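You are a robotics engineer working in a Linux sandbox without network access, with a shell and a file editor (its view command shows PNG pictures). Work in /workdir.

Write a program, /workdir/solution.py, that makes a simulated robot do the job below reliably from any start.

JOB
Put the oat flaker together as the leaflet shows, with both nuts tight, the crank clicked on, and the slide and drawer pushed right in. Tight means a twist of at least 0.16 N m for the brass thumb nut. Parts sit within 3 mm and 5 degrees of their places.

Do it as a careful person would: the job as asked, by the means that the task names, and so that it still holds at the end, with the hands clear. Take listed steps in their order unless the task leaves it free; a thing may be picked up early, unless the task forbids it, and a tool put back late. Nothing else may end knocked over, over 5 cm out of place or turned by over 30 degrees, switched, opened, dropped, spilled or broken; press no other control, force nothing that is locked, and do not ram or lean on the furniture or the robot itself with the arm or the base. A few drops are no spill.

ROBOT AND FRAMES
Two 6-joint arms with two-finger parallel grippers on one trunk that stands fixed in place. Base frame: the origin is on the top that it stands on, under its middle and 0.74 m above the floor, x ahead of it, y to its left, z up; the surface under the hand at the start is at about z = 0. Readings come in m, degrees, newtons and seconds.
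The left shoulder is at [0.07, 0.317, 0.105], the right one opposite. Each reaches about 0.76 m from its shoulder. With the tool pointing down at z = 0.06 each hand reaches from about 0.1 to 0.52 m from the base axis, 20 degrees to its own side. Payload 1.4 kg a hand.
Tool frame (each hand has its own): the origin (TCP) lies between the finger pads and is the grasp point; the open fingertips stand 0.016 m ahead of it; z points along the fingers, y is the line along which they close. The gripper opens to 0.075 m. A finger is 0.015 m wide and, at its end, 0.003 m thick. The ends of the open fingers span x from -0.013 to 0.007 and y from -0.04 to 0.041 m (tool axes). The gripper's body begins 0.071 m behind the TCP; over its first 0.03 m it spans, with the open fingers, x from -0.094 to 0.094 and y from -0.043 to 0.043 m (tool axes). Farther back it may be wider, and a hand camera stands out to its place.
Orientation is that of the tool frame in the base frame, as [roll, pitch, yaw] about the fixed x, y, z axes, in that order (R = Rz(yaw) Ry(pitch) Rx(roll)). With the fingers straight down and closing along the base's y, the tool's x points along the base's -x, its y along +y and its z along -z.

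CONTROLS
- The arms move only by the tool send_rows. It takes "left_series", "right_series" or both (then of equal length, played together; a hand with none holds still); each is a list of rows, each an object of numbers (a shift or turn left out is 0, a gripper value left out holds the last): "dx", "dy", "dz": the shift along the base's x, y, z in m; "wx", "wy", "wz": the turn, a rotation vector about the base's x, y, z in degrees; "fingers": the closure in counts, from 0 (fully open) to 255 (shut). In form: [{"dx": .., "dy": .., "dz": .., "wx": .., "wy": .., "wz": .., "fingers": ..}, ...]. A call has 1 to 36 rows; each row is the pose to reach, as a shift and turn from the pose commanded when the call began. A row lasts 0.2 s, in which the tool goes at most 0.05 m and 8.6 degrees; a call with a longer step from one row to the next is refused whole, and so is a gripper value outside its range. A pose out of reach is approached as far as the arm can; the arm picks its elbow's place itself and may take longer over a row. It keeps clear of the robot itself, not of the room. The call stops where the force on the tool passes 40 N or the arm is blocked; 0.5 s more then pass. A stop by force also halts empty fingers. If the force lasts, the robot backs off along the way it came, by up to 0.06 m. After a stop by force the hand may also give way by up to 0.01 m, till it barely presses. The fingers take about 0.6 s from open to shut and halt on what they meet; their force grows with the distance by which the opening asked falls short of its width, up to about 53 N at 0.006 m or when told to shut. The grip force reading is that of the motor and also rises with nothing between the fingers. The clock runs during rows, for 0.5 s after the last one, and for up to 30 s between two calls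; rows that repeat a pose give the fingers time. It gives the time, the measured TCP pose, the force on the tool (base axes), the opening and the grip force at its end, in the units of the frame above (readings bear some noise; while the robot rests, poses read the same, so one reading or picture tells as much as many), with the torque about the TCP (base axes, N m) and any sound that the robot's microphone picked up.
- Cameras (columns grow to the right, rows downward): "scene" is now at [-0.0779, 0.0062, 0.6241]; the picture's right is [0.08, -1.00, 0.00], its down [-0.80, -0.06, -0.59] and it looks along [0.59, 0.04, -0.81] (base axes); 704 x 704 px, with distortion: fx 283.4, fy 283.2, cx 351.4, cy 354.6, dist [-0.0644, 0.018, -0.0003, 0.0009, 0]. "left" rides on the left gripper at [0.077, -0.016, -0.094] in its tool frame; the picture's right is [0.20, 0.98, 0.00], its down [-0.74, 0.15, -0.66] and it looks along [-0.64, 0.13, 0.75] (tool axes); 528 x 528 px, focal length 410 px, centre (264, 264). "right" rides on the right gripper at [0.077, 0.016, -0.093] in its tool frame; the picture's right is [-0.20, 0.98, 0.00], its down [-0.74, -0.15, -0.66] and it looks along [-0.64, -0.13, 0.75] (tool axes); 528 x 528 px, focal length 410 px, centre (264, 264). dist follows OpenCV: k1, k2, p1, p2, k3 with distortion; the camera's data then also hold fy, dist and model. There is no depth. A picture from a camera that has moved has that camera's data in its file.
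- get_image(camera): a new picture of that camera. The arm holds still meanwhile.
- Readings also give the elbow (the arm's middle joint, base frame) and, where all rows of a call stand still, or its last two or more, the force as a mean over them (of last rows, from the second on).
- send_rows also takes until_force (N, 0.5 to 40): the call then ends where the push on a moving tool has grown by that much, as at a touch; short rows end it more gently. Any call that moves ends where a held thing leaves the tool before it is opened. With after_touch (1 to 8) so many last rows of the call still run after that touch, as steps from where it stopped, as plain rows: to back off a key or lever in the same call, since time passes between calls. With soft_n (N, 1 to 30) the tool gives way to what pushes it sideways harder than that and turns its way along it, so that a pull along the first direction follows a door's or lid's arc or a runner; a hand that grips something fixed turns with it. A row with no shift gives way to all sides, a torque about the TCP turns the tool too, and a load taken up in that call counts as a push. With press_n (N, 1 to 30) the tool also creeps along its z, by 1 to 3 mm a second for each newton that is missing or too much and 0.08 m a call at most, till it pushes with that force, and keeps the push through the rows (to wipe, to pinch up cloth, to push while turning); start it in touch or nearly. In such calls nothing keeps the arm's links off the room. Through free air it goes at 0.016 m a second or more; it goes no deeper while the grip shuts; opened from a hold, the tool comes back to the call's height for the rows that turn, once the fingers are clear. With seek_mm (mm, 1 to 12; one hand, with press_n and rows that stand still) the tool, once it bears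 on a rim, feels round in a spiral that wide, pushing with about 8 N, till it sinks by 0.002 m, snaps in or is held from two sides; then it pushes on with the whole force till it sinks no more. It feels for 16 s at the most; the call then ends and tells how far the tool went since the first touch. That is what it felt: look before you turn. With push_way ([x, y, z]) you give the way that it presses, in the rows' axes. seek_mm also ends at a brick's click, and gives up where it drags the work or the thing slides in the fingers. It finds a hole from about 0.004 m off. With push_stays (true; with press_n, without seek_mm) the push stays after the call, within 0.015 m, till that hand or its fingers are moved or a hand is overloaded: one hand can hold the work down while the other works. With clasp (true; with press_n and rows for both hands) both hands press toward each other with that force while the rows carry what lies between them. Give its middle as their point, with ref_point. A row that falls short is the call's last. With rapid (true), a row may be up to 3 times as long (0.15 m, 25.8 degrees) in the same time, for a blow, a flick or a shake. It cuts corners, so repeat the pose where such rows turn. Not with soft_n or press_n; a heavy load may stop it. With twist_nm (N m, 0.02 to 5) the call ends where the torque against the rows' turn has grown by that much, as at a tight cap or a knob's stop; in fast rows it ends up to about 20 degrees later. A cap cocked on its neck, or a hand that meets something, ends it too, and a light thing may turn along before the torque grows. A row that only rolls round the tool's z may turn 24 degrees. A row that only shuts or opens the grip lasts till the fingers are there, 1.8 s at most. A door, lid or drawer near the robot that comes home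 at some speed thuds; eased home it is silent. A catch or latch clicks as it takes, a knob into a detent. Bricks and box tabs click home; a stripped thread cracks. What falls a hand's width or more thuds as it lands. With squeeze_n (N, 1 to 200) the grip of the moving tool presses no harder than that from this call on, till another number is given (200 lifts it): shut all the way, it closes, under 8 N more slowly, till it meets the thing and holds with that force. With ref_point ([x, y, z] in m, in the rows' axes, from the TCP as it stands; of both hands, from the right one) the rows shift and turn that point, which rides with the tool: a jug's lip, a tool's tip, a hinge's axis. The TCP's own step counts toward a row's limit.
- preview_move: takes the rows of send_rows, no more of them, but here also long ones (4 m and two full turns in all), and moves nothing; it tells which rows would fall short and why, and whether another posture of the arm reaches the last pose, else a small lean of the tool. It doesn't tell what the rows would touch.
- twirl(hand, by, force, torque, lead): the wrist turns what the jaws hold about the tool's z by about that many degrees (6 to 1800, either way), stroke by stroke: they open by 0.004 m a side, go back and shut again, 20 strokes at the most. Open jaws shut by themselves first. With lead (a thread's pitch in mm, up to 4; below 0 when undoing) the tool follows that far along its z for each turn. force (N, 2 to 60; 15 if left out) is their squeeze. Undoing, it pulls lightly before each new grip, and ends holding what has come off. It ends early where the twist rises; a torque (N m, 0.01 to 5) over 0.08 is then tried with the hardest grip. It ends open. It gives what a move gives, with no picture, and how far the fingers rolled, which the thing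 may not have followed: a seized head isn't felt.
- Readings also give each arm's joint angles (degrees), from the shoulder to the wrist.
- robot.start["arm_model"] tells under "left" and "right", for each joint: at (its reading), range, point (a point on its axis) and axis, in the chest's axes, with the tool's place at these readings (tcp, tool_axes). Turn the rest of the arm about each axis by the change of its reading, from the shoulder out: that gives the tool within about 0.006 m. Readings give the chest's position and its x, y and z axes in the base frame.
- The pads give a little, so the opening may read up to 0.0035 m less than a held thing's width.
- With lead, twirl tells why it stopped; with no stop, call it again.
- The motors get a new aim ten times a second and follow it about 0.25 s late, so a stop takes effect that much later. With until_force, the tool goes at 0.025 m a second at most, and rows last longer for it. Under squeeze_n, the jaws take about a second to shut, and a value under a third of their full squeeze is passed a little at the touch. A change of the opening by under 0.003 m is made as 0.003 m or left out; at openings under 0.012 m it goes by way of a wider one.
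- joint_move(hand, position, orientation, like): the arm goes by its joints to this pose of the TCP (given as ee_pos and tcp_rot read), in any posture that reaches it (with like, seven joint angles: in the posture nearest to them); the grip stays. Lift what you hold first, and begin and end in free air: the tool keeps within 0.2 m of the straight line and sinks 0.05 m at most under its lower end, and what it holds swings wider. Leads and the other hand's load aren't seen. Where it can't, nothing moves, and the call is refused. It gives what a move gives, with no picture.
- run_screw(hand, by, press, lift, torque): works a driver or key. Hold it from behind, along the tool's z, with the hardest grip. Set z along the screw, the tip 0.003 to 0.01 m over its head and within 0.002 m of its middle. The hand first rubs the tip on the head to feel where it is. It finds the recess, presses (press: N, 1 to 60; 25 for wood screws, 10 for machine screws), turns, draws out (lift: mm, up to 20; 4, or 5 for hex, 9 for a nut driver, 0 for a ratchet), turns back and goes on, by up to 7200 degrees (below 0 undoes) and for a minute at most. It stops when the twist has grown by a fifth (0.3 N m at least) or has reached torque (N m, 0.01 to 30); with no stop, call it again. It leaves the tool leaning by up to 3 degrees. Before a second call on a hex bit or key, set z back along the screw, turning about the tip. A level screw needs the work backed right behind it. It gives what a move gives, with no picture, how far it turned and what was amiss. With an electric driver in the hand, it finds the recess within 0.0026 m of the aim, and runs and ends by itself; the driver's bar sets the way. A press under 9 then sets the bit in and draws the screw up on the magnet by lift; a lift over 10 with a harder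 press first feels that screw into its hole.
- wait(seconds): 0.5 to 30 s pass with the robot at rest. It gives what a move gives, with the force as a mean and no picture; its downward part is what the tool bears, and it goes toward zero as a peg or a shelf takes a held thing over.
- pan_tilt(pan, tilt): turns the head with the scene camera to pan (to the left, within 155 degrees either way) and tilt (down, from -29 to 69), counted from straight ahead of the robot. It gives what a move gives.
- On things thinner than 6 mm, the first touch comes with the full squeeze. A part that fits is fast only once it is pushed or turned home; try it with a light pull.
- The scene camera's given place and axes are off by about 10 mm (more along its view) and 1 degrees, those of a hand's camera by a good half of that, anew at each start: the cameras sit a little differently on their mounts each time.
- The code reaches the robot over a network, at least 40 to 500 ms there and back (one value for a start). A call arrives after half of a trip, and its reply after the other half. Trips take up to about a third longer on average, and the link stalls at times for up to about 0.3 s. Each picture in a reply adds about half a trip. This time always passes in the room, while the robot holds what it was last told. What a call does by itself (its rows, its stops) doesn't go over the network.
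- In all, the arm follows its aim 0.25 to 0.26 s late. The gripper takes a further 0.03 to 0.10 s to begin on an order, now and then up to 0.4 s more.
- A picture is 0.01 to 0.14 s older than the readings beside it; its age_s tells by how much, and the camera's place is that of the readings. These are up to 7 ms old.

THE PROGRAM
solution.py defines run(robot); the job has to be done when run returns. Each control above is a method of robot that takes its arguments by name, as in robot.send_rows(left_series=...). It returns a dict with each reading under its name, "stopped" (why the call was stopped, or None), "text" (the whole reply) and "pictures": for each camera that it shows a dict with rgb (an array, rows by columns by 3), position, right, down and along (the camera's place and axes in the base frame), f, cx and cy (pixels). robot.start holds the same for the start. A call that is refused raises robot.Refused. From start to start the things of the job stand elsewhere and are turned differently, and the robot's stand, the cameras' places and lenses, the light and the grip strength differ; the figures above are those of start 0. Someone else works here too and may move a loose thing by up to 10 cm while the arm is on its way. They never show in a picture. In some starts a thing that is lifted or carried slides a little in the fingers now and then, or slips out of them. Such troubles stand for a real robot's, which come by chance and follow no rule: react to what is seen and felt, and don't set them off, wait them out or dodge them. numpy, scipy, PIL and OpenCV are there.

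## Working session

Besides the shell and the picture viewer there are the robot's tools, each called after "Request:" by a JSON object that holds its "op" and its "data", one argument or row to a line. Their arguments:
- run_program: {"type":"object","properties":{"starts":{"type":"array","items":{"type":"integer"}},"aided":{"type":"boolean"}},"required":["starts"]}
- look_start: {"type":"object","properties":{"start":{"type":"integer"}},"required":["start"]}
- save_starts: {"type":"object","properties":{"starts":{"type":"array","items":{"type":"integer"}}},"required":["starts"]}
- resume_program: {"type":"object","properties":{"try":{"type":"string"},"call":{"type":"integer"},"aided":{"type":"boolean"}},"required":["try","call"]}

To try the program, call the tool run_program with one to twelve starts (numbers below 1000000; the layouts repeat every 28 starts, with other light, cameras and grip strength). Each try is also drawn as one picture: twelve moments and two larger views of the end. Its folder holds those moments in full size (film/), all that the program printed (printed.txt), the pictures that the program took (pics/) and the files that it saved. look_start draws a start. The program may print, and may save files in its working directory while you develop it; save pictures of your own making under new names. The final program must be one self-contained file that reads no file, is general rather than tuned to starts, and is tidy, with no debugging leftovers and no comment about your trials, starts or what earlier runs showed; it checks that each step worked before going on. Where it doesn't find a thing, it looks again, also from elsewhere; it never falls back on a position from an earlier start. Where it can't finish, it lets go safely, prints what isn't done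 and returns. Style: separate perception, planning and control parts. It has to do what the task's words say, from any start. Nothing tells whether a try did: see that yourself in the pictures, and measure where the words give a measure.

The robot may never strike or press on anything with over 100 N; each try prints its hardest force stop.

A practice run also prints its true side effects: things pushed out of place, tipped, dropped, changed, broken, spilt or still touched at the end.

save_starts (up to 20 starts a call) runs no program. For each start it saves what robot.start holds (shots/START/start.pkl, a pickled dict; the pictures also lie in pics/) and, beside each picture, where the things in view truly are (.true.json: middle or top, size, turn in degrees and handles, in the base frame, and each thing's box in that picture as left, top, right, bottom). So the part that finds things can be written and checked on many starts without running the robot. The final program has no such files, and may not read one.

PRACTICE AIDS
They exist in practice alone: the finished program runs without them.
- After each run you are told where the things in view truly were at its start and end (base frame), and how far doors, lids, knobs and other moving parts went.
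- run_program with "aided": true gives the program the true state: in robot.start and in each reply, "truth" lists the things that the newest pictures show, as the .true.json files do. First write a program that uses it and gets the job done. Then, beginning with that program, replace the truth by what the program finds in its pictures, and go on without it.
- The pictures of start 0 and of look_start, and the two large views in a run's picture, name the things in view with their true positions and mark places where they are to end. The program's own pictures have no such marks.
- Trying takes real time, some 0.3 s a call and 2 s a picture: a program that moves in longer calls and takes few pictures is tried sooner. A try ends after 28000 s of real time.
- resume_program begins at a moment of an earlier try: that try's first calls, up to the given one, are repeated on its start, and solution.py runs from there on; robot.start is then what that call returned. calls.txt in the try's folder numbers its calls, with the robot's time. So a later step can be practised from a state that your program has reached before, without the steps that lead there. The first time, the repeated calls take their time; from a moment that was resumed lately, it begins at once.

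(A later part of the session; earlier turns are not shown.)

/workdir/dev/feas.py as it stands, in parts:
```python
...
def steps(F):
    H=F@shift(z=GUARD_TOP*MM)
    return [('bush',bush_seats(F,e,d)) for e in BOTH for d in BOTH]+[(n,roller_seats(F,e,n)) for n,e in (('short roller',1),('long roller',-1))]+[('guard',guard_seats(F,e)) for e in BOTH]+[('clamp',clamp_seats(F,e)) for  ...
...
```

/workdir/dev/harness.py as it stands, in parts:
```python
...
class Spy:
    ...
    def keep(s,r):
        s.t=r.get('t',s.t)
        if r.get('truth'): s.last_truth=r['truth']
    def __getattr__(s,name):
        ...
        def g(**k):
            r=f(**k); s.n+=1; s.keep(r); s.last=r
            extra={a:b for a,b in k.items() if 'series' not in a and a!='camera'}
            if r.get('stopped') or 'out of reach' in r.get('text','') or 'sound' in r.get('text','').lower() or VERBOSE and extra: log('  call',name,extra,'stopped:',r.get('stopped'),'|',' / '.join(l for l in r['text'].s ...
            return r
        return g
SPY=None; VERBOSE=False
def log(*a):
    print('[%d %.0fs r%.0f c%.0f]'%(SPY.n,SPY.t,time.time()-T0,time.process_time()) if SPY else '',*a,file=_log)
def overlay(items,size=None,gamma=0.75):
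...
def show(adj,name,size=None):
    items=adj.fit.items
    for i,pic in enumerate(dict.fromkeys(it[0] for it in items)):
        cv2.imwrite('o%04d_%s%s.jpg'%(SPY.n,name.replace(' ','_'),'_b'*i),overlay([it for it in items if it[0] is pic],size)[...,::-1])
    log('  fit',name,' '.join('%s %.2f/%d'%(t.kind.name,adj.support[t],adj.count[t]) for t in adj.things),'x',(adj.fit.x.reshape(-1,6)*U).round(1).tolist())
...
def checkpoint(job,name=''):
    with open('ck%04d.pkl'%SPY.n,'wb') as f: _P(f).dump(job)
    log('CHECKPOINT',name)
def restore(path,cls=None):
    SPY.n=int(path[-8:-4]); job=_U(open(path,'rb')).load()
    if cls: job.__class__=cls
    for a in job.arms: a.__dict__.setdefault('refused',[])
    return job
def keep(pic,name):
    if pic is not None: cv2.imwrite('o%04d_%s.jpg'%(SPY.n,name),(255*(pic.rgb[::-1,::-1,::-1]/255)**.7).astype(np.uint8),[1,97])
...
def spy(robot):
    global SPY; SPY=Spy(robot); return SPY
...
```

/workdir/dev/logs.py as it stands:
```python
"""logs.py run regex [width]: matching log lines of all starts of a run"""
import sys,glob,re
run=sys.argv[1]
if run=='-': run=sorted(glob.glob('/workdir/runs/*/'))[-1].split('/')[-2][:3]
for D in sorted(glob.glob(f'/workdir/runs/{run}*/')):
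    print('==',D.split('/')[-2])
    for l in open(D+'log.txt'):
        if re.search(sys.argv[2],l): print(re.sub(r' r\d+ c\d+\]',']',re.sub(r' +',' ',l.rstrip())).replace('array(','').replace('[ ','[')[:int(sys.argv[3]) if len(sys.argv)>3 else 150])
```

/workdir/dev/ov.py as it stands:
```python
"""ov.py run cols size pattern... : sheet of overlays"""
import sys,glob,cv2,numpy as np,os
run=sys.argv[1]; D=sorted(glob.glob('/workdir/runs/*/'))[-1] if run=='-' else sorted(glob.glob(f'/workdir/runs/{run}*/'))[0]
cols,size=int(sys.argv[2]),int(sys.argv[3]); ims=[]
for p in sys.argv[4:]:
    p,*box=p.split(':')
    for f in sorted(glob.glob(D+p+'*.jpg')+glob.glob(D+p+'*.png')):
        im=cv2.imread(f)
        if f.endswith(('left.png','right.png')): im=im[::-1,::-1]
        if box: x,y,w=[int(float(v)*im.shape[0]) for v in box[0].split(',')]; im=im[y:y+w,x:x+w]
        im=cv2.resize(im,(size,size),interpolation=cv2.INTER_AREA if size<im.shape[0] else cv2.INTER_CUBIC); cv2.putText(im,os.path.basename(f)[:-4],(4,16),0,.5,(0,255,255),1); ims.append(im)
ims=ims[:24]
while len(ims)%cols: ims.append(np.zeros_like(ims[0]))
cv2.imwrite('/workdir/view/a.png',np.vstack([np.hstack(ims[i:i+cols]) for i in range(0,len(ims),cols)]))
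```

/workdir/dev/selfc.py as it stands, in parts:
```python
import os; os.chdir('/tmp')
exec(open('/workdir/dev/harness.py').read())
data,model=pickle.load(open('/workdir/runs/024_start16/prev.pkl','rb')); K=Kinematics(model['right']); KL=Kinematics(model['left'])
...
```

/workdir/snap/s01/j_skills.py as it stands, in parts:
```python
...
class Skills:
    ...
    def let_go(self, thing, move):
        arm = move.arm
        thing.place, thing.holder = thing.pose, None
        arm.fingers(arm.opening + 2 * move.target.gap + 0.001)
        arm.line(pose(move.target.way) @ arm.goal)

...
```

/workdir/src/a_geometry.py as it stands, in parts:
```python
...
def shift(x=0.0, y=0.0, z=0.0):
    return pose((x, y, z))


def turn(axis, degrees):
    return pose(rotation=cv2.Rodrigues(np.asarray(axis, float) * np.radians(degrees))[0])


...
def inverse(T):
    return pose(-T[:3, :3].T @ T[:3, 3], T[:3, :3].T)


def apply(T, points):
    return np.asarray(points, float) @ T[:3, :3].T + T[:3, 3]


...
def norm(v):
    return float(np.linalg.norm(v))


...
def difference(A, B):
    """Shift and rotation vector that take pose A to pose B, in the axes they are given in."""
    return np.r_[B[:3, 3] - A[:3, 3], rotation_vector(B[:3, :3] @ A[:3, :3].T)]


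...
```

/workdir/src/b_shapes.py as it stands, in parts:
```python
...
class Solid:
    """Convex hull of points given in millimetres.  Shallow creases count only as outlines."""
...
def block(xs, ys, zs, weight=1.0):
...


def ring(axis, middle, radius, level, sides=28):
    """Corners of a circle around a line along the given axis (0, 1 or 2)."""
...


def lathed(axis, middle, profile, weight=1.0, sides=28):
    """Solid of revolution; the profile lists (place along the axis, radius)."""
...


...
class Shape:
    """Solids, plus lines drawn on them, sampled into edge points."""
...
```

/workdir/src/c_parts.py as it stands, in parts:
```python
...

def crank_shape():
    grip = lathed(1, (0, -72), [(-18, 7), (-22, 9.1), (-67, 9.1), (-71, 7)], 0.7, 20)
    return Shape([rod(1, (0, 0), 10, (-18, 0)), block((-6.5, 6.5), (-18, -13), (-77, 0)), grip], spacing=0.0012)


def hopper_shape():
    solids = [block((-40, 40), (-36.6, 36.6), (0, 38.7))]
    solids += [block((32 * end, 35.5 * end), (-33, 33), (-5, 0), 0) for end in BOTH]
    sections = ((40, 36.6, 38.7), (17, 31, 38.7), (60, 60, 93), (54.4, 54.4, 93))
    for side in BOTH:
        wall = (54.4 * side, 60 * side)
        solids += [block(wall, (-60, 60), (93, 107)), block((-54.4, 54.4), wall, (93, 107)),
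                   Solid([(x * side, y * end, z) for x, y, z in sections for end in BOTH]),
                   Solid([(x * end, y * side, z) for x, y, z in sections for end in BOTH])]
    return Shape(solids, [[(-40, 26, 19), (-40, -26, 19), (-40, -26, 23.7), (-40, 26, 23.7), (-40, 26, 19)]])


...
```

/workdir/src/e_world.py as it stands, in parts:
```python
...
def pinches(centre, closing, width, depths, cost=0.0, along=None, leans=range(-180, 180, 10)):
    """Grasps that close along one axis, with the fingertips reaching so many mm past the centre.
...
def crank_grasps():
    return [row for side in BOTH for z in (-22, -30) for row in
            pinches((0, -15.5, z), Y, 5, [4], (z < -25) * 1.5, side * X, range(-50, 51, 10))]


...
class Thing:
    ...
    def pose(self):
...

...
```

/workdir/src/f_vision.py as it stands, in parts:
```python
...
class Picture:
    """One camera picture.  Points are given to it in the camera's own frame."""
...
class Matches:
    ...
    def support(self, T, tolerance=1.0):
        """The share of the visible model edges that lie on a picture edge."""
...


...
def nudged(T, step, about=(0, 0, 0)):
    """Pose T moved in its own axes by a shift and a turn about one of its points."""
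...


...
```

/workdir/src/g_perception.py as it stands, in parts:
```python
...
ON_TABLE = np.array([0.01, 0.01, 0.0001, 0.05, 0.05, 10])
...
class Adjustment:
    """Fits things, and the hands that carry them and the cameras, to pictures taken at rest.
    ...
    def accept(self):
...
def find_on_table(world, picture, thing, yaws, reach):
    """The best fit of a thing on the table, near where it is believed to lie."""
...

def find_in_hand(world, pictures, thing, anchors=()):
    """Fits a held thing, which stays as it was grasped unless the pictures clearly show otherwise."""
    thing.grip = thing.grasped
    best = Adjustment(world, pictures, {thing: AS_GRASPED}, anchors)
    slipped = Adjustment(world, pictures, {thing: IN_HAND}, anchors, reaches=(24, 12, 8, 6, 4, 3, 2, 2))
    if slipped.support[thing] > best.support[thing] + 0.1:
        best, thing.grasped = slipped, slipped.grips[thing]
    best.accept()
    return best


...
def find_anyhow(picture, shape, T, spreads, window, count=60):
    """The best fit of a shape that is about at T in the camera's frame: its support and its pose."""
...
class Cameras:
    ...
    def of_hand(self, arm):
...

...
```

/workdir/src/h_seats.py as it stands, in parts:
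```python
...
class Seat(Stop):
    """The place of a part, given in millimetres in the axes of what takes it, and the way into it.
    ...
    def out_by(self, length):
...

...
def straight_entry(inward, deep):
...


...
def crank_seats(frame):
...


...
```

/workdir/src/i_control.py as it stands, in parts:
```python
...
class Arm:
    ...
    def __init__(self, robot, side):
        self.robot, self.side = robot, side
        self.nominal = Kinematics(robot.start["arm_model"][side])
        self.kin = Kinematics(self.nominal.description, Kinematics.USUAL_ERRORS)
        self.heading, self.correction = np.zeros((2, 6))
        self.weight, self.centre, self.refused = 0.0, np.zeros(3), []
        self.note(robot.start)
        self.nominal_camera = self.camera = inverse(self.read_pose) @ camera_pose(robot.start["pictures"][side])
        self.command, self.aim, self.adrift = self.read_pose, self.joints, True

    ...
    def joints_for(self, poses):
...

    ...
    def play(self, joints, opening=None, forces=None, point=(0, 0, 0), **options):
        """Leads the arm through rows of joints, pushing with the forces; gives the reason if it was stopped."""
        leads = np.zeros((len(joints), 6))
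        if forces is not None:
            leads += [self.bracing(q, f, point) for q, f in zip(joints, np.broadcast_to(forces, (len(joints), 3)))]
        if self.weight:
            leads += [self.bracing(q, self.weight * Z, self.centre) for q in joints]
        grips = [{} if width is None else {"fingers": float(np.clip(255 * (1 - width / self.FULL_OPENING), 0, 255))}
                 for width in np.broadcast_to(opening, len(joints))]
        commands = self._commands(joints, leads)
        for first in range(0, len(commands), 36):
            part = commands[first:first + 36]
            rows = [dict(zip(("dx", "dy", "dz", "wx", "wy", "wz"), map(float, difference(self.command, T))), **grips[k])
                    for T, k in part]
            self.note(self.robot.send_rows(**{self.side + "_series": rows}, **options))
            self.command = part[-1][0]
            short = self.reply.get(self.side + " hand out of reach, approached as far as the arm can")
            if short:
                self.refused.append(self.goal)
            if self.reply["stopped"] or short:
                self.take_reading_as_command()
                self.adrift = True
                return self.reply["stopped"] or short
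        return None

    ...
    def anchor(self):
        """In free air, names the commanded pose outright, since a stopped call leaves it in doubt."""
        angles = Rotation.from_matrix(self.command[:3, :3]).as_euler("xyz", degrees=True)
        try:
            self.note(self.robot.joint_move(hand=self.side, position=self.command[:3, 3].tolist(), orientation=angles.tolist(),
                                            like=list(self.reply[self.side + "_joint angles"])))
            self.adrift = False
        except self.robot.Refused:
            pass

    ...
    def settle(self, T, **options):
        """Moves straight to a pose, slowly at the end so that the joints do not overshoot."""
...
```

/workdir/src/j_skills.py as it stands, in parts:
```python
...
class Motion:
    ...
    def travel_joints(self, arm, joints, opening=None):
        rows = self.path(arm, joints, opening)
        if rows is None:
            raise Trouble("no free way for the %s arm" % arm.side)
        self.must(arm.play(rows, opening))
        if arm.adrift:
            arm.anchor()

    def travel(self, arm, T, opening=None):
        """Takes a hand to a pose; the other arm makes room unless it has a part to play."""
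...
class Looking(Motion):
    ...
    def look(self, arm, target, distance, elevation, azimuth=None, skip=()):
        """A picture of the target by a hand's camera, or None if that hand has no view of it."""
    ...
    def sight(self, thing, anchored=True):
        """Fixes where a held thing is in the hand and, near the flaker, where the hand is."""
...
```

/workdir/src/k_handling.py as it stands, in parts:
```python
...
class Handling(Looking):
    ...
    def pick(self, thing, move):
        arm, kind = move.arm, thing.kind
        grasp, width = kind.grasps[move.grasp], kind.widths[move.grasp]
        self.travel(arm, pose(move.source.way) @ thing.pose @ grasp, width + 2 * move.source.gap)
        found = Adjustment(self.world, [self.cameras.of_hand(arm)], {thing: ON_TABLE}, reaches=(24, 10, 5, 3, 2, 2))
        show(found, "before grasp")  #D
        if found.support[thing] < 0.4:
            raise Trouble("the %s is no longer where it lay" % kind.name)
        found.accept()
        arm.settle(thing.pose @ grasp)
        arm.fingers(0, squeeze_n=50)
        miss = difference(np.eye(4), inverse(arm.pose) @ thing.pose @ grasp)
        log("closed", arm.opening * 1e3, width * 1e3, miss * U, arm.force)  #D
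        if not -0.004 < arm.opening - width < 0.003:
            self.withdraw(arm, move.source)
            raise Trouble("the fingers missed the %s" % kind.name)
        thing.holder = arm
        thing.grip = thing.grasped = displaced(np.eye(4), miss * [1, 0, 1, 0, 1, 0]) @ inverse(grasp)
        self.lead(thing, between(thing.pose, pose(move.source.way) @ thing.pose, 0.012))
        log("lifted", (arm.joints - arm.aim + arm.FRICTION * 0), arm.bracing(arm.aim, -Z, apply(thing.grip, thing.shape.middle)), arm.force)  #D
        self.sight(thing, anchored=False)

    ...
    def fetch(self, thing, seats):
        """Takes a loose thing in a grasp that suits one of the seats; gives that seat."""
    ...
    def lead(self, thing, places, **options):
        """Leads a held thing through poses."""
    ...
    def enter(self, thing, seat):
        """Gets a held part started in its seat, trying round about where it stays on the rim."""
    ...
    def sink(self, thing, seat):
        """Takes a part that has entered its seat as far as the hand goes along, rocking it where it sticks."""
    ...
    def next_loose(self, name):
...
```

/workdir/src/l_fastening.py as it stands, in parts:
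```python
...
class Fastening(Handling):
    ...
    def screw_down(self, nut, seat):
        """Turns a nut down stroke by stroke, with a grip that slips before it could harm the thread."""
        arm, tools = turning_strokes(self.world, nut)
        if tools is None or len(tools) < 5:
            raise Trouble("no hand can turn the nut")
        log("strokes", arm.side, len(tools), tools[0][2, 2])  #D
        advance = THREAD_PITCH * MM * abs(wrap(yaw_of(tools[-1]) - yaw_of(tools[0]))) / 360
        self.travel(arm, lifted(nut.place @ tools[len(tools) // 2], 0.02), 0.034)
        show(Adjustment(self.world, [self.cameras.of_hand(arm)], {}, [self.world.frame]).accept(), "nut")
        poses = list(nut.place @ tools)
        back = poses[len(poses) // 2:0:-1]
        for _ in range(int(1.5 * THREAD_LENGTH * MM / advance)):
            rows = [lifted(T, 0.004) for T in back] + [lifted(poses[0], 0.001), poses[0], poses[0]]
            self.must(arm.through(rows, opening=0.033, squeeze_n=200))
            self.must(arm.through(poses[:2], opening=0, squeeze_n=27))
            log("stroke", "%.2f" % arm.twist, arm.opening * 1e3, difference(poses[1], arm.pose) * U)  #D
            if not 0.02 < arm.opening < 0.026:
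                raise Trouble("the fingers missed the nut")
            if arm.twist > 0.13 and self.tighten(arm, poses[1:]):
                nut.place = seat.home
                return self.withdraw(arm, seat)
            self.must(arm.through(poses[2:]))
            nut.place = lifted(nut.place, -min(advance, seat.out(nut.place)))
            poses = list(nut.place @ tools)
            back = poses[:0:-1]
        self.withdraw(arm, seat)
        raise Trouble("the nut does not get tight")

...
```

View /workdir/view/a.png

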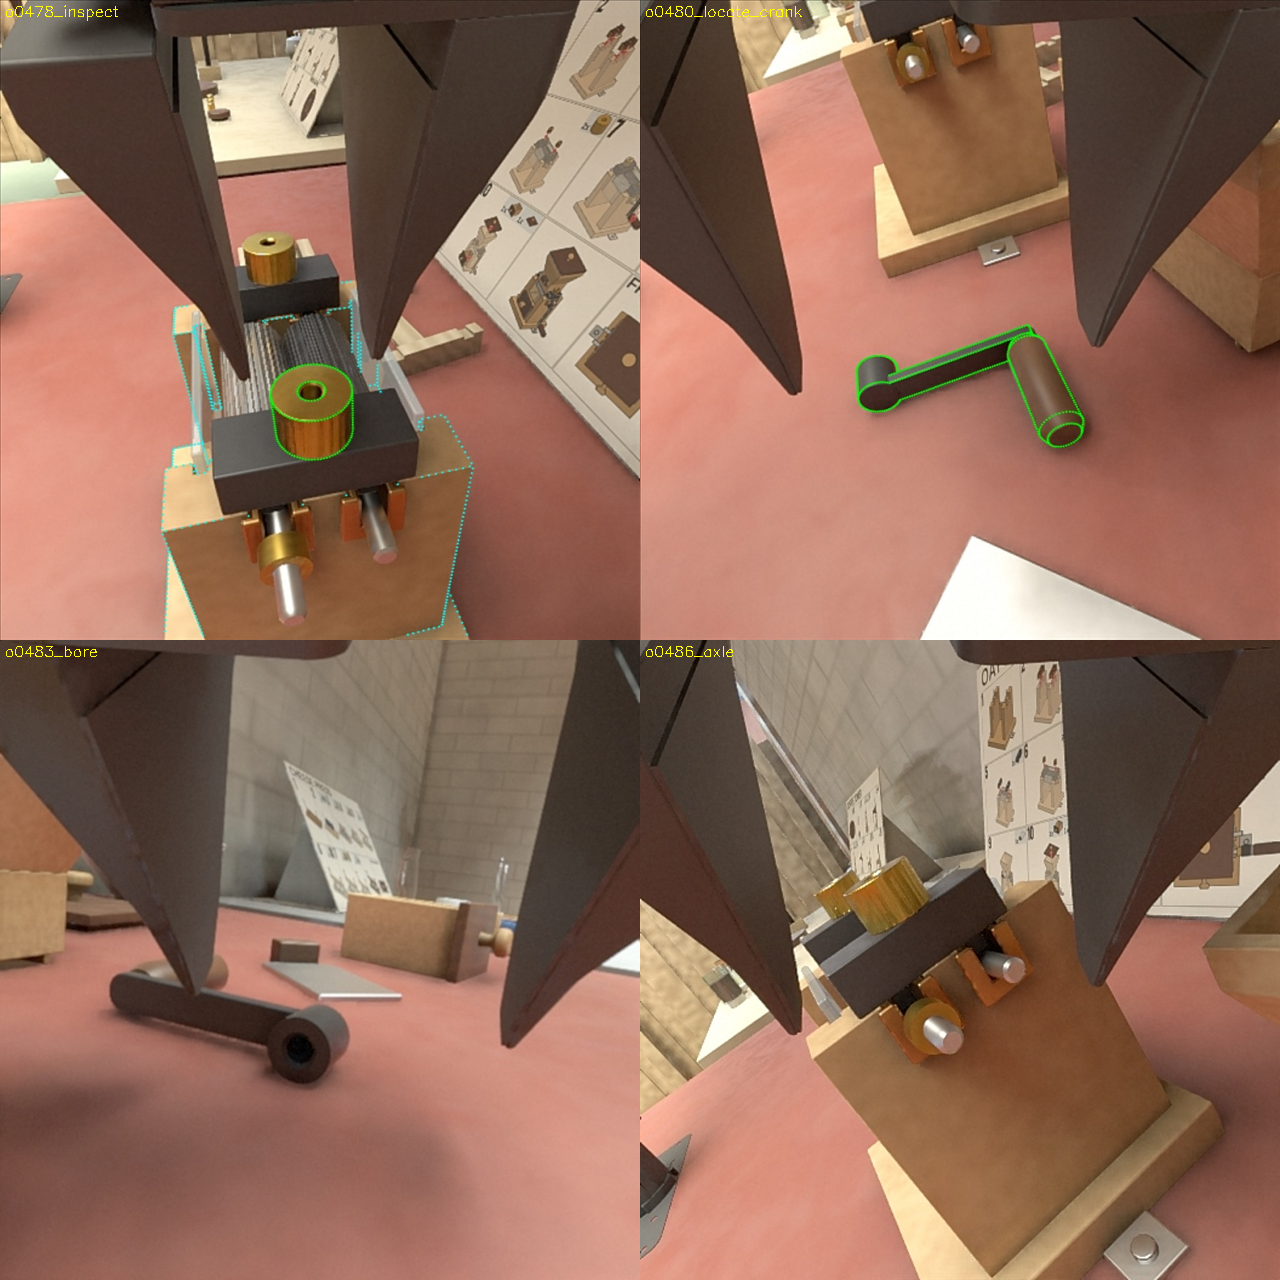

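View /workdir/start0/pics/000_scene.png

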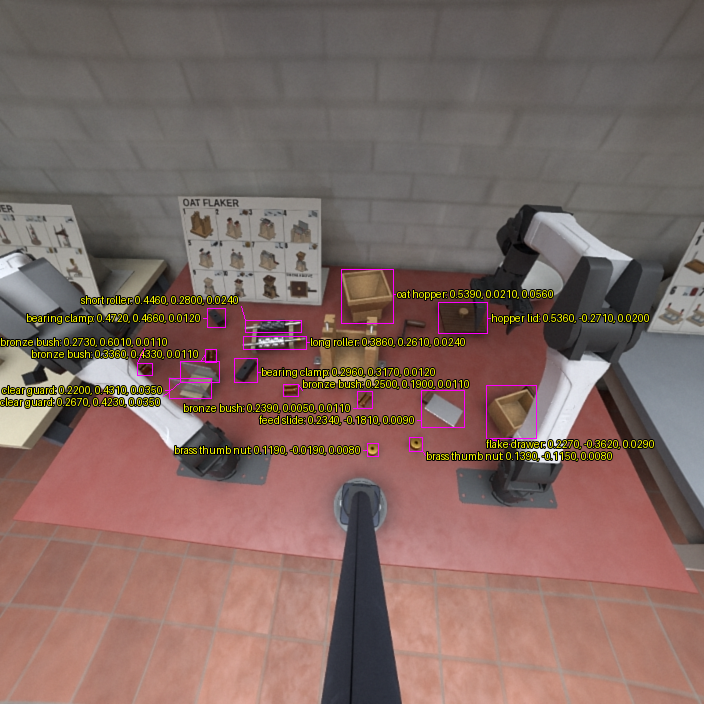

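```bash
cd /workdir; cp -r src snap/s02; python - <<'E'
import re
p='src/i_control.py'; s=open(p).read()
s=s.replace("self.command, self.aim, self.adrift = self.read_pose, self.joints, True","self.command, self.aim, self.adrift = self.read_pose, self.joints, np.inf")
s=s.replace("""            self.command = part[-1][0]
""","""            self.command, self.adrift = part[-1][0], self.adrift + 1
""")
s=s.replace("                self.adrift = True\n","                self.adrift = np.inf\n")
s=s.replace('''        """In free air, names the commanded pose outright, since a stopped call leaves it in doubt."""
''','''        """In free air, names the commanded pose outright, since stops and long chains of shifts leave it in doubt."""
        if self.adrift < 8:
            return
''')
s=s.replace("self.adrift = False","self.adrift = 0")
open(p,'w').write(s)
p='src/j_skills.py'; s=open(p).read()
s=s.replace("""        if arm.adrift:
            arm.anchor()
""","""        arm.anchor()
""")
open(p,'w').write(s)
p='src/l_fastening.py'; s=open(p).read()
s=s.replace('''        show(Adjustment(self.world, [self.cameras.of_hand(arm)], {}, [self.world.frame]).accept(), "nut")
''','''        seen = Adjustment(self.world, [self.cameras.of_hand(arm)], {}, [self.world.frame])
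        seen.accept()
        show(seen, "nut")  #D
''')
open(p,'w').write(s)
E
cat > dev/exp1.py <<'E'
exec(open('/workdir/dev/harness.py').read())
def run(robot):
    robot=spy(robot); s=restore('/workdir/runs/025_start16/ck0478.pkl',Fastening); w=s.world; F=w.frame.place
    for a in s.arms: a.adrift=99
    try:
        th=s.next_loose('crank'); seat=s.fetch(th,crank_seats(F)); a=th.holder; log('spin',seat.home[:3,2]); checkpoint(s,'crank held')
        s.enter(th,seat); s.sink(th,seat); checkpoint(s,'crank entered'); s.sight(th)
        for f in (3,6,9,12,15,20):
            q=a.joints_for([seat.out_by(seat.out(th.pose))@inverse(th.grip)])[0]
            r=a.play([q]*3,forces=f*seat.inward,point=th.grip[:3,3])
            log('push',f,r,difference(seat.home,th.pose)*U,a.force,a.reply['text'][-200:].replace('\n','/') if f==3 else '')
            if 'click' in a.reply['text'].lower(): break
        a.play([q]*2); s.sight(th); log(difference(seat.home,th.pose)*U); checkpoint(s,'crank pushed')
        s.let_go(th,seat); keep(s.cameras.of_hand(a),'after')
        keep(s.look(s.right,apply(F,[-.0155,-.092,.09]),0.2,20,80,w.things),'axle')
    except Exception: log(traceback.format_exc())
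E
```

```text
(no output)
```

Request:
{"op": "resume_program", "data": {
  "try": "025_start16",
  "call": 478
}}

```text
start 16: the program ran to its end; ended at 1062 s after 9 calls; force stops 0; side effects: none; picture: runs/026_start16/film.png
truly, at the start (base frame, m): bronze bush middle [0.162, 0.149, 0.011], turned 32.0 degrees; bronze bush middle [0.254, 0.206, 0.011], turned -108.0 degrees; bronze bush middle [0.468, 0.038, 0.011], turned 79.0 degrees; bronze bush middle [0.457, 0.405, 0.011], turned -159.0 degrees; long roller middle [0.434, 0.17, 0.024], turned -169.0 degrees; short roller middle [0.494, 0.188, 0.024], turned 11.0 degrees; clear guard middle [0.354, 0.324, 0.035], turned -90.0 degrees; bearing clamp middle [0.259, 0.35, 0.012], turned 135.0 degrees; clear guard middle [0.402, 0.324, 0.035], turned -90.0 degrees; oat hopper middle [0.461, -0.175, 0.056], turned -173.0 degrees; feed slide middle [0.321, -0.31, 0.009], turned 51.0 degrees; hopper lid middle [0.563, -0.343, 0.02], turned -79.0 degrees; flake drawer middle [0.283, -0.439, 0.029], turned -98.0 degrees; brass thumb nut middle [0.191, -0.179, 0.008], turned 128.0 degrees; brass thumb nut middle [0.164, -0.232, 0.008], turned -99.0 degrees; flaker crank middle [0.307, -0.202, 0.01], turned 3.0 degrees
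truly, at the end (base frame, m): bronze bush middle [0.365, -0.051, 0.119], turned -90.0 degrees; bronze bush middle [0.365, 0.051, 0.119], turned -90.0 degrees; bronze bush middle [0.334, -0.051, 0.119], turned -90.0 degrees; bronze bush middle [0.335, 0.051, 0.119], turned 90.0 degrees; long roller middle [0.335, -0.005, 0.118], turned 180.0 degrees; short roller middle [0.365, 0.0, 0.118], turned 0.0 degrees; clear guard middle [0.388, 0.0, 0.108], turned 90.0 degrees; bearing clamp middle [0.349, 0.051, 0.136], turned 90.0 degrees; clear guard middle [0.312, 0.0, 0.108], turned 90.0 degrees; bearing clamp middle [0.349, -0.051, 0.136], turned -91.0 degrees; oat hopper middle [0.461, -0.175, 0.056], turned -173.0 degrees; feed slide middle [0.321, -0.31, 0.009], turned 51.0 degrees; hopper lid middle [0.563, -0.343, 0.02], turned -79.0 degrees; flake drawer middle [0.283, -0.439, 0.029], turned -98.0 degrees; brass thumb nut middle [0.35, 0.051, 0.156], turned 149.0 degrees; brass thumb nut middle [0.35, -0.051, 0.156], turned 18.0 degrees
```

```bash
cd /workdir; python dev/logs.py - . 260; python dev/ov.py - 3 480 o
```

```text
== 026_start16
[481 1049s] fit locate crank crank 0.80/334 x [[0.1, 0.1, -5.1, -0.6, 0.2, -0.0], [-2.1, -2.0, 0.0, 0.0, -0.0, -0.9]]
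[481 1049s] moves crank [296.98 -203.7 10.01] [('right', 32, [0.26, 0. , -0.97]), [324.87, -76.03]))]
[483 1055s] fit before grasp crank 0.40/260 x [[0.0, -0.0, 0.8, 0.3, 0.0, 0.0], [-0.1, 0.6, -0.0, -0.0, -0.0, -0.4]]
[485 1059s] closed 0.0 5.0 [1. -3.32 12.35 1.07 0.48 0.05] [2.2 1.1 13.1]
[487 1062s] Traceback (most recent call last):
 File "<string>", line 6, in run
 File "/workdir/src/k_handling.py", line 56, in fetch
 self.pick(thing, moves[0])
 ~~~~~~~~~^^^^^^^^^^^^^^^^^
 File "/workdir/src/k_handling.py", line 24, in pick
 raise Trouble("the fingers missed the %s" % kind.name)
<run_path>.Trouble: the fingers missed the crank
```

View /workdir/view/a.png

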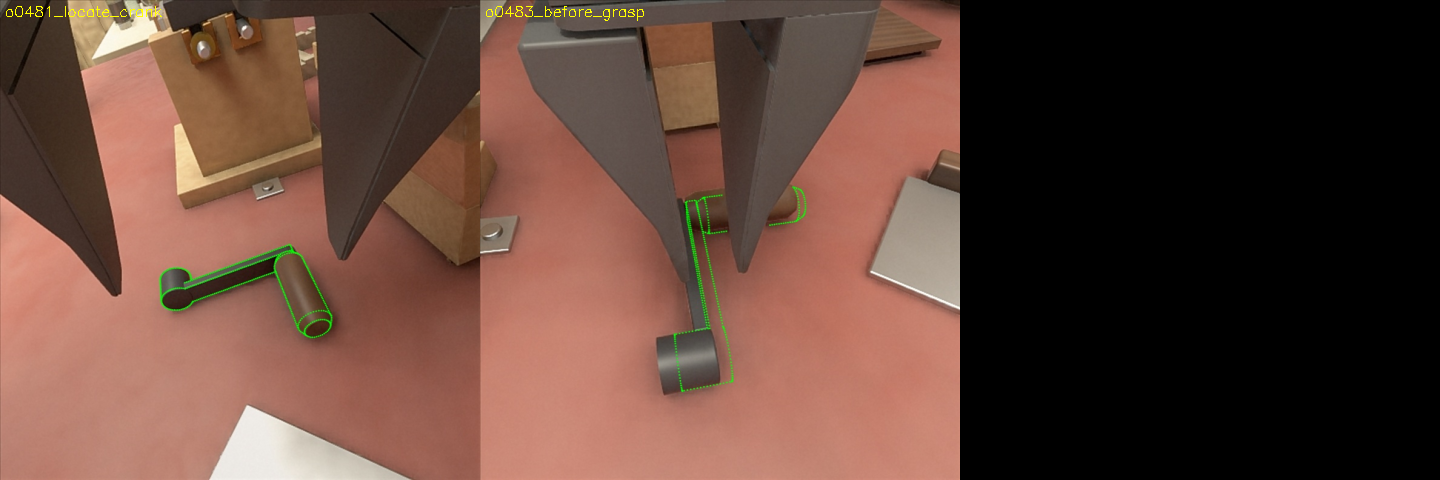

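```bash
cd /workdir; tail -12 runs/026_start16/calls.txt | cut -c1-330
```

```text
476 1044.2 s send_rows
477 1045.5 s send_rows
478 1045.9 s get_image
479 1048.3 s send_rows
480 1049.3 s joint_move
481 1049.6 s get_image
482 1054.7 s send_rows
483 1055.0 s get_image
484 1057.2 s send_rows
485 1058.7 s send_rows
486 1060.3 s send_rows
487 1061.6 s send_rows
```

```bash
cd /workdir; cat > dev/shapefit.py <<'E'
"""parametric shape fit on saved pictures"""
import os; os.chdir('/tmp')
exec(open('/workdir/dev/harness.py').read())
from PIL import Image
def load(path):
    d=json.load(open(path+'.json')); d['rgb']=np.array(Image.open(path+'.png').convert('RGB')); return Picture(d)
def refit(pic,sh,T,reaches=(4,3,2)):
    f=Fit(lambda x:[(pic,sh,nudged(T,x,sh.middle),())],[.01]*3+[5]*3,reaches=reaches); return f.supports[0],f.items[0][2]
def descend(make,p,steps,views,rounds=3):
    p=dict(p)
    def ev(p):
        sh=make(**p); r=[refit(pic,sh,T) for pic,T in views]; return sum(a for a,_ in r),r
    best,r=ev(p)
    for k in range(rounds):
        for n,st in steps.items():
            for sg in (1,-1):
                while True:
                    q=dict(p); q[n]+=sg*st/(1+k); v,rr=ev(q)
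                    if v<=best+1e-4: break
                    best,p,r=v,q,rr
        views[:]=[(pic,T) for (pic,_),(_,T) in zip(views,r)]
        print(round(best,3),[round(a,2) for a,_ in r],{a:round(b,2) for a,b in p.items()})
    sh=make(**p); ims=[overlay([(pic,sh,T,())],480) for pic,T in views]
    cv2.imwrite('/workdir/view/a.png',np.hstack(ims)[...,::-1]); return p
E
cat > /tmp/f1.py <<'E'
exec(open('/workdir/dev/shapefit.py').read())
def make(hub=20,plate=6,half=6.5,r=9,start=20,end=6):
    grip = lathed(1, (0, -75), [(-start, r-2), (-start-3, r), (-72, r), (-75, r-2)], 0.7, 20)
    return Shape([rod(1, (0, 0), 10, (-hub, 0)), block((-half, half), (-hub, plate-hub), (-75-end, 0)), grip], spacing=0.0012)
sh=make(); W=shift(0.307,-0.202,0.01)@turn(Z,3)@turn(Y,-90)@pose(-sh.middle); views=[]
for p in ('026_start16/pics/481_right','026_start16/pics/483_right','025_start16/pics/483_left'):
    pic=load('/workdir/runs/'+p); s,T=find_anyhow(pic,sh,inverse(pic.pose)@W,np.array([.006]*3+[3]*3),100,100); print(s); views.append((pic,T))
descend(make,dict(hub=20,plate=6,half=6.5,r=9,start=20,end=6),dict(hub=.6,plate=.5,half=.5,r=.3,start=1,end=1),views)
E
ls runs/026_start16/pics | tail -4; ls runs/025_start16/pics | tail -6; python /tmp/f1.py
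```

```text
539_right.json
539_right.png
541_right.json
541_right.png
536_right.json
536_right.png
539_left.json
539_left.png
542_right.json
542_right.pngTraceback (most recent call last):
  File "/tmp/f1.py", line 7, in <module>
    pic=load('/workdir/runs/'+p); s,T=find_anyhow(pic,sh,inverse(pic.pose)@W,np.array([.006]*3+[3]*3),100,100); print(s); views.append((pic,T))
  File "<string>", line 6, in load
FileNotFoundError: [Errno 2] No such file or directory: '/workdir/runs/026_start16/pics/481_right.json'
```

```bash
cd /workdir; sed -i "s#'026_start16/pics/481_right','026_start16/pics/483_right','025_start16/pics/483_left'#'026_start16/pics/539_right','026_start16/pics/541_right','025_start16/pics/539_left'#" /tmp/f1.py; time python /tmp/f1.py
```

```text
0.7802619229228284
0.5306616482945281
0.7320804082121135
2.141 [0.83, 0.57, 0.74] {'hub': 19.4, 'plate': 6, 'half': 6.5, 'r': 9.6, 'start': 20, 'end': 6}
2.171 [0.83, 0.6, 0.74] {'hub': 19.4, 'plate': 6, 'half': 6.5, 'r': 9.75, 'start': 20, 'end': 5.5}
2.18 [0.83, 0.61, 0.74] {'hub': 19.4, 'plate': 6, 'half': 6.67, 'r': 9.75, 'start': 20.33, 'end': 5.17}
real	0m4.188s
user	0m4.126s
sys	0m0.060s
```

View /workdir/view/a.png

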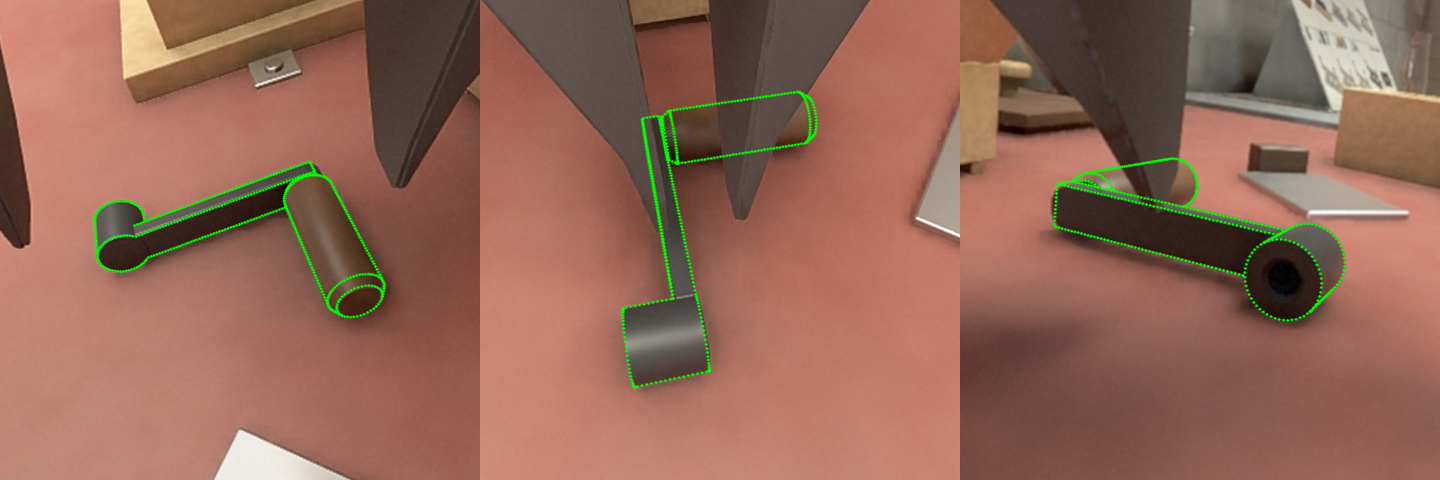

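```bash
cd /workdir; python - <<'E'
p='src/c_parts.py'; s=open(p).read()
a=s.index('def crank_shape'); b=s.index('def hopper_shape')
s=s[:a]+'''def crank_shape():
    grip = lathed(1, (0, -75), [(-20, 7.5), (-23, 9.6), (-72, 9.6), (-75, 7.5)], 0.7, 20)
    arm = Solid(np.vstack([ring(1, (0, z), 6.7, y, 16) for z in (0, -75) for y in (-19.7, -13.7)]))
    return Shape([rod(1, (0, 0), 10, (-19.7, 0)), arm, grip], spacing=0.0012)


'''+s[b:]
open(p,'w').write(s)
p='src/e_world.py'; s=open(p).read()
s=s.replace("pinches((0, -15.5, z), Y, 5, [4],","pinches((0, -16.7, z), Y, 6, [4],")
open(p,'w').write(s)
p='src/g_perception.py'; s=open(p).read()
s=s.replace('''def find_in_hand(''','''def find_again(world, picture, thing):
    """The best fit of a thing on the table whose pose is known to within some millimetres."""
    fits = [Adjustment(world, [picture], {thing: ON_TABLE}, reaches=(24, 10, 5, 3, 2, 2)),
            find_on_table(world, picture, thing, (-5, 0, 5), 0.01)]
    return max(filter(None, fits), key=lambda fit: fit.support[thing])


def find_in_hand(''')
open(p,'w').write(s)
p='src/k_handling.py'; s=open(p).read()
s=s.replace("found = Adjustment(self.world, [self.cameras.of_hand(arm)], {thing: ON_TABLE}, reaches=(24, 10, 5, 3, 2, 2))","found = find_again(self.world, self.cameras.of_hand(arm), thing)")
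open(p,'w').write(s)
E
```

```text
(no output)
```

Request:
{"op": "resume_program", "data": {
  "try": "025_start16",
  "call": 478
}}

```text
start 16: the program ran to its end; ended at 1111 s after 43 calls; force stops 0; side effects: none; picture: runs/027_start16/film.png
truly, at the start (base frame, m): bronze bush middle [0.162, 0.149, 0.011], turned 32.0 degrees; bronze bush middle [0.254, 0.206, 0.011], turned -108.0 degrees; bronze bush middle [0.468, 0.038, 0.011], turned 79.0 degrees; bronze bush middle [0.457, 0.405, 0.011], turned -159.0 degrees; long roller middle [0.434, 0.17, 0.024], turned -169.0 degrees; short roller middle [0.494, 0.188, 0.024], turned 11.0 degrees; clear guard middle [0.354, 0.324, 0.035], turned -90.0 degrees; bearing clamp middle [0.259, 0.35, 0.012], turned 135.0 degrees; clear guard middle [0.402, 0.324, 0.035], turned -90.0 degrees; oat hopper middle [0.461, -0.175, 0.056], turned -173.0 degrees; feed slide middle [0.321, -0.31, 0.009], turned 51.0 degrees; hopper lid middle [0.563, -0.343, 0.02], turned -79.0 degrees; flake drawer middle [0.283, -0.439, 0.029], turned -98.0 degrees; brass thumb nut middle [0.191, -0.179, 0.008], turned 128.0 degrees; brass thumb nut middle [0.164, -0.232, 0.008], turned -99.0 degrees; flaker crank middle [0.307, -0.202, 0.01], turned 3.0 degrees
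truly, at the end (base frame, m): bronze bush middle [0.365, -0.051, 0.119], turned -90.0 degrees; bronze bush middle [0.365, 0.051, 0.119], turned -90.0 degrees; bronze bush middle [0.334, -0.051, 0.119], turned -90.0 degrees; bronze bush middle [0.335, 0.051, 0.119], turned 90.0 degrees; long roller middle [0.335, -0.005, 0.119], turned 180.0 degrees; short roller middle [0.365, 0.0, 0.118], turned 0.0 degrees; clear guard middle [0.388, 0.0, 0.108], turned 90.0 degrees; bearing clamp middle [0.349, 0.051, 0.136], turned 90.0 degrees; clear guard middle [0.312, 0.0, 0.108], turned 90.0 degrees; bearing clamp middle [0.349, -0.051, 0.136], turned -91.0 degrees; oat hopper middle [0.461, -0.175, 0.056], turned -173.0 degrees; feed slide middle [0.321, -0.31, 0.009], turned 51.0 degrees; hopper lid middle [0.563, -0.343, 0.02], turned -79.0 degrees; flake drawer middle [0.283, -0.439, 0.029], turned -98.0 degrees; brass thumb nut middle [0.35, 0.051, 0.156], turned 149.0 degrees; brass thumb nut middle [0.35, -0.051, 0.156], turned 18.0 degrees
```

```bash
cd /workdir; python dev/logs.py - . 260; python dev/ov.py - 3 480 o
```

```text
== 027_start16
[481 1049s] fit locate crank crank 0.83/345 x [[0.1, -0.2, 1.5, -0.2, 0.0, -0.0], [-3.2, 4.2, -0.0, 0.0, -0.0, -0.8]]
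[481 1049s] moves crank [295.84 -196.21 10. ] [('right', 33, [0.26, 0. , -0.97]), [324.87, -76.03]))]
[483 1054s] fit before grasp crank 0.72/266 x [[-0.1, 0.1, 0.6, 0.1, -0.0, -0.0], [2.9, -1.9, -0.0, -0.0, 0.0, 0.2]]
[485 1058s] closed 5.3 6.0 [-0.53 -0.29 -1.74 0.07 0.05 0.02] [1.3 0.2 1.7]
[486 1060s] lifted [-0.01 0.38 0.13 0.16 -0.02 -0.06] [0. 0.17 0.15 -0.19 -0.06 -0. ] [0.4 -0.3 -2.7]
[487 1060s] fit sight crank 0.68/100 x [[-0.0, -0.0, -0.0, -0.0, 0.0, -0.0], [0.3, -0.1, -0.1, -0.0, 0.0, -0.0]]
[487 1060s] spin [-0.97 -0.01 -0.26]
[487 1060s] CHECKPOINT crank held
[489 1063s] fit sight crank 0.66/101 frame 0.81/105 x [[0.8, -0.1, -0.2, -0.1, 0.1, 0.0], [0.2, -0.1, 0.1, 0.0, 0.0, -0.0]]
[491 1065s] fit sight crank 0.64/100 frame 0.78/126 x [[0.5, -0.1, 0.0, 0.0, 0.0, 0.0], [0.1, -0.1, 0.2, 0.0, 0.0, -0.0]]
[491 1065s] hover [-1.78 -1.91 -0.64 -0. 0.54 0.33]
[492 1068s] entered 0 short 4.0 [0.73 -3.99 -0.02 -0.76 0.1 -0.32] [-1.5 -2.8 -1.1]
[495 1071s] fit sight crank 0.63/100 frame 0.75/120 x [[0.8, -0.1, -0.4, 0.0, 0.0, 0.1], [0.1, -0.1, 0.2, 0.0, 0.0, -0.0]]
[495 1071s] hover [-1.61 -1.64 -0.92 -0.18 0.66 0.12]
[496 1074s] entered 1 short 3.4 [0.72 -3.44 -0.04 -0.77 -0.3 -0.38] [-1.4 -2.5 -1.8]
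[499 1077s] fit sight crank 0.63/100 frame 0.75/118 x [[0.7, -0.3, -0.2, 0.0, 0.0, 0.0], [0.2, -0.1, -0.0, 0.0, 0.0, -0.0]]
[499 1077s] hover [-0.44 -0.02 -0.27 0.03 0.35 -0.04]
[500 1080s] entered 2 short 4.4 [0.42 -4.43 0.46 -0.56 -0.19 -0.11] [-0.2 -2.3 -0.1]
[503 1083s] fit sight crank 0.64/101 frame 0.75/118 x [[0.7, -0.3, -0.4, -0.0, 0.0, 0.0], [0.2, -0.1, 0.1, 0.0, 0.0, -0.0]]
[503 1083s] hover [-1.69 -1.43 -0.71 -0.13 0.47 0.25]
[504 1086s] entered 3 short 2.2 [-0.14 -2.22 -0.4 -0.41 -0.1 -0.35] [-2.1 -2.3 -1.2]
[505 1087s] sunk 1.5 short 0.3 [0.18 -0.32 -0.24 -0.45 -0.21 -0.21] [-1.6 -1.9 -2.4]
[506 1088s] CHECKPOINT crank entered
[507 1088s] fit sight crank 0.65/101 frame 0.77/140 x [[0.7, 0.1, -0.2, 0.0, -0.0, 0.0], [0.0, -0.1, 0.2, -0.0, 0.0, -0.0]]
[508 1090s] push 3 None [-0.05 3.91 0.13 0.59 -0.08 0.11] [0.8 0.1 1. ] 09]/right joints allow a turn about the tool's z of: [80.0, -160.0]/chest position: [0.0002, 0.0002, 0.1051]/chest axes: [[1.0, 0.0, 0.0], [0.0, 1.0, 0.0], [0.0, 0.0, 1.0]]/head pan, tilt:
[509 1092s] push 6 None [0.76 3.94 0.28 0.7 -0.12 -0.09] [-1.9 -8.1 -1.3]
[510 1093s] push 9 None [1.09 4.89 0.42 0.5 -0.12 -0.14] [-1.8 -10.6 -1.6]
[511 1094s] push 12 None [1.29 6.19 0.43 0.59 -0.12 -0.11] [-1.6 -13.9 -0.6]
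[512 1096s] push 15 None [1.42 7.79 0.89 0.87 -0.12 -0.23] [-1.8 -17.3 -1.1]
[513 1098s] push 20 None [1.75 9.35 1.21 1.15 -0.21 -0.25] [-0.6 -21.8 -1. ]
[515 1099s] fit sight crank 0.64/100 frame 0.76/128 x [[0.9, -0.5, -0.5, -0.0, 0.2, -0.0], [0.0, -0.1, 0.1, -0.0, 0.0, 0.0]]
[515 1099s] [1.05 2.41 1.19 -0.86 0.81 -0.22]
[515 1099s] CHECKPOINT crank pushed
```

```bash
cd /workdir; python dev/ov.py - 3 480 o0487 o0491 o0507 o0515 o051[6-9] o052; tail -22 runs/027_start16/calls.txt | head -12
```

```text
500 1080.0 s send_rows
501 1081.3 s send_rows
502 1082.7 s send_rows
503 1083.1 s get_image
504 1086.0 s send_rows
505 1087.2 s send_rows
506 1088.2 s send_rows
507 1088.7 s get_image
508 1090.4 s send_rows
509 1091.8 s send_rows
510 1093.2 s send_rows
511 1094.5 s send_rows
```

View /workdir/view/a.png

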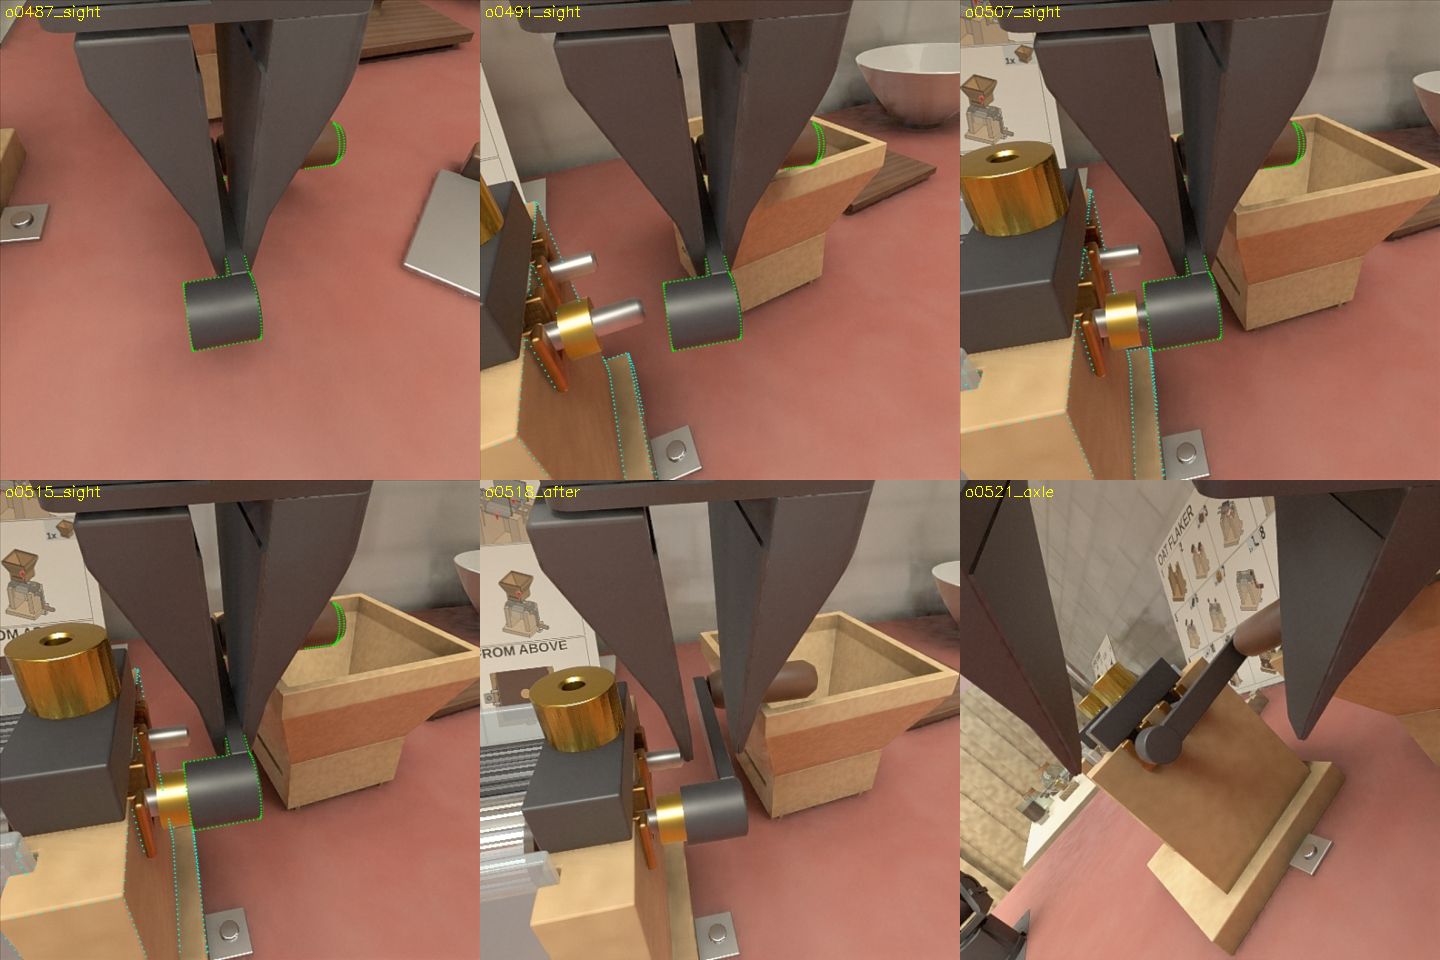

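```bash
cd /workdir; grep -il "thud\|click\|heard" runs/*/log.txt runs/*/printed.txt 2>/dev/null | head; grep -ih "thud\|click\|heard" runs/*/log.txt | cut -c1-400 | head -5
python - <<'E'
import os; os.chdir('/tmp')
exec(open('/workdir/dev/harness.py').read())
class S: n=0
SPY=Spy.__new__(Spy); SPY.n=0
for ck in ('0506','0515'):
    s=restore('/workdir/runs/027_start16/ck%s.pkl'%ck); print([k for k in s.right.reply if not k.startswith(('left_','right_'))])
E
cat > dev/exp1.py <<'E'
exec(open('/workdir/dev/harness.py').read())
def run(robot):
    robot=spy(robot); s=restore('/workdir/runs/027_start16/ck0487.pkl',Fastening); w=s.world; F=w.frame.place
    try:
        a=s.right; th=w.load(a); seat=min(crank_seats(F),key=lambda q:norm(q.home[:3,2]-[-0.97,-0.01,-0.26]))
        seat=Seat(F, (-SLOT_X, -80, AXLE_HEIGHT), inverse(pose(rotation=F[:3,:3]))@pose(rotation=seat.home[:3,:3]), Y, 12, (0, 0, 0), straight_entry(Y,9),way=22*Z,gap=4)
        s.travel(a, seat.route[0] @ inverse(th.grip)); s.sight(th)
        a.settle(seat.at(seat.entry[0]) @ inverse(th.grip)); s.sight(th); log('hover',difference(seat.at(seat.entry[0]),th.pose)*U)
        for o in (12,9,6,3,1,-1,-3):
            s.lead(th,[seat.out_by(o*MM)]); log('in',o,difference(seat.home,th.pose)*U,a.force)
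        s.sight(th)
        for f in (3,6,9,12,15,20,25,30):
            q=a.joints_for([seat.out_by(-0.002)@inverse(th.grip)])[0]
            r=a.play([q]*3,forces=f*seat.inward,point=th.grip[:3,3])
            log('push',f,r,difference(seat.home,th.pose)*U,a.force)
        a.play([q]*2); s.sight(th); log(difference(seat.home,th.pose)*U); checkpoint(s,'crank pushed')
        for f in (2,4,6):
            r=a.play([q]*3,forces=-f*seat.inward,point=th.grip[:3,3])
            log('pull',f,r,difference(seat.home,th.pose)*U,a.force)
            if seat.out(th.pose)>0.005: break
        s.sight(th)
    except Exception: log(traceback.format_exc())
E
python - <<'E'
p='/workdir/dev/harness.py'; s=open(p).read()
s=s.replace("            return r\n        return g","            odd={a:b for a,b in r.items() if not a.startswith(('left_','right_','chest','head pan','truth','left joints','right joints')) and a not in ('t','text','pictures','stopped') and 'out of reach' not in a}\n            if odd: log('  ODD',name,str(odd)[:300])\n            return r\n        return g")
open(p,'w').write(s)
E
```

```text
['stopped', 'text', 't', "right joints allow a turn about the tool's z of", 'chest position', 'chest axes', 'head pan, tilt', 'pictures']
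['stopped', 'text', 't', "right joints allow a turn about the tool's z of", 'chest position', 'chest axes', 'head pan, tilt', 'pictures']
```

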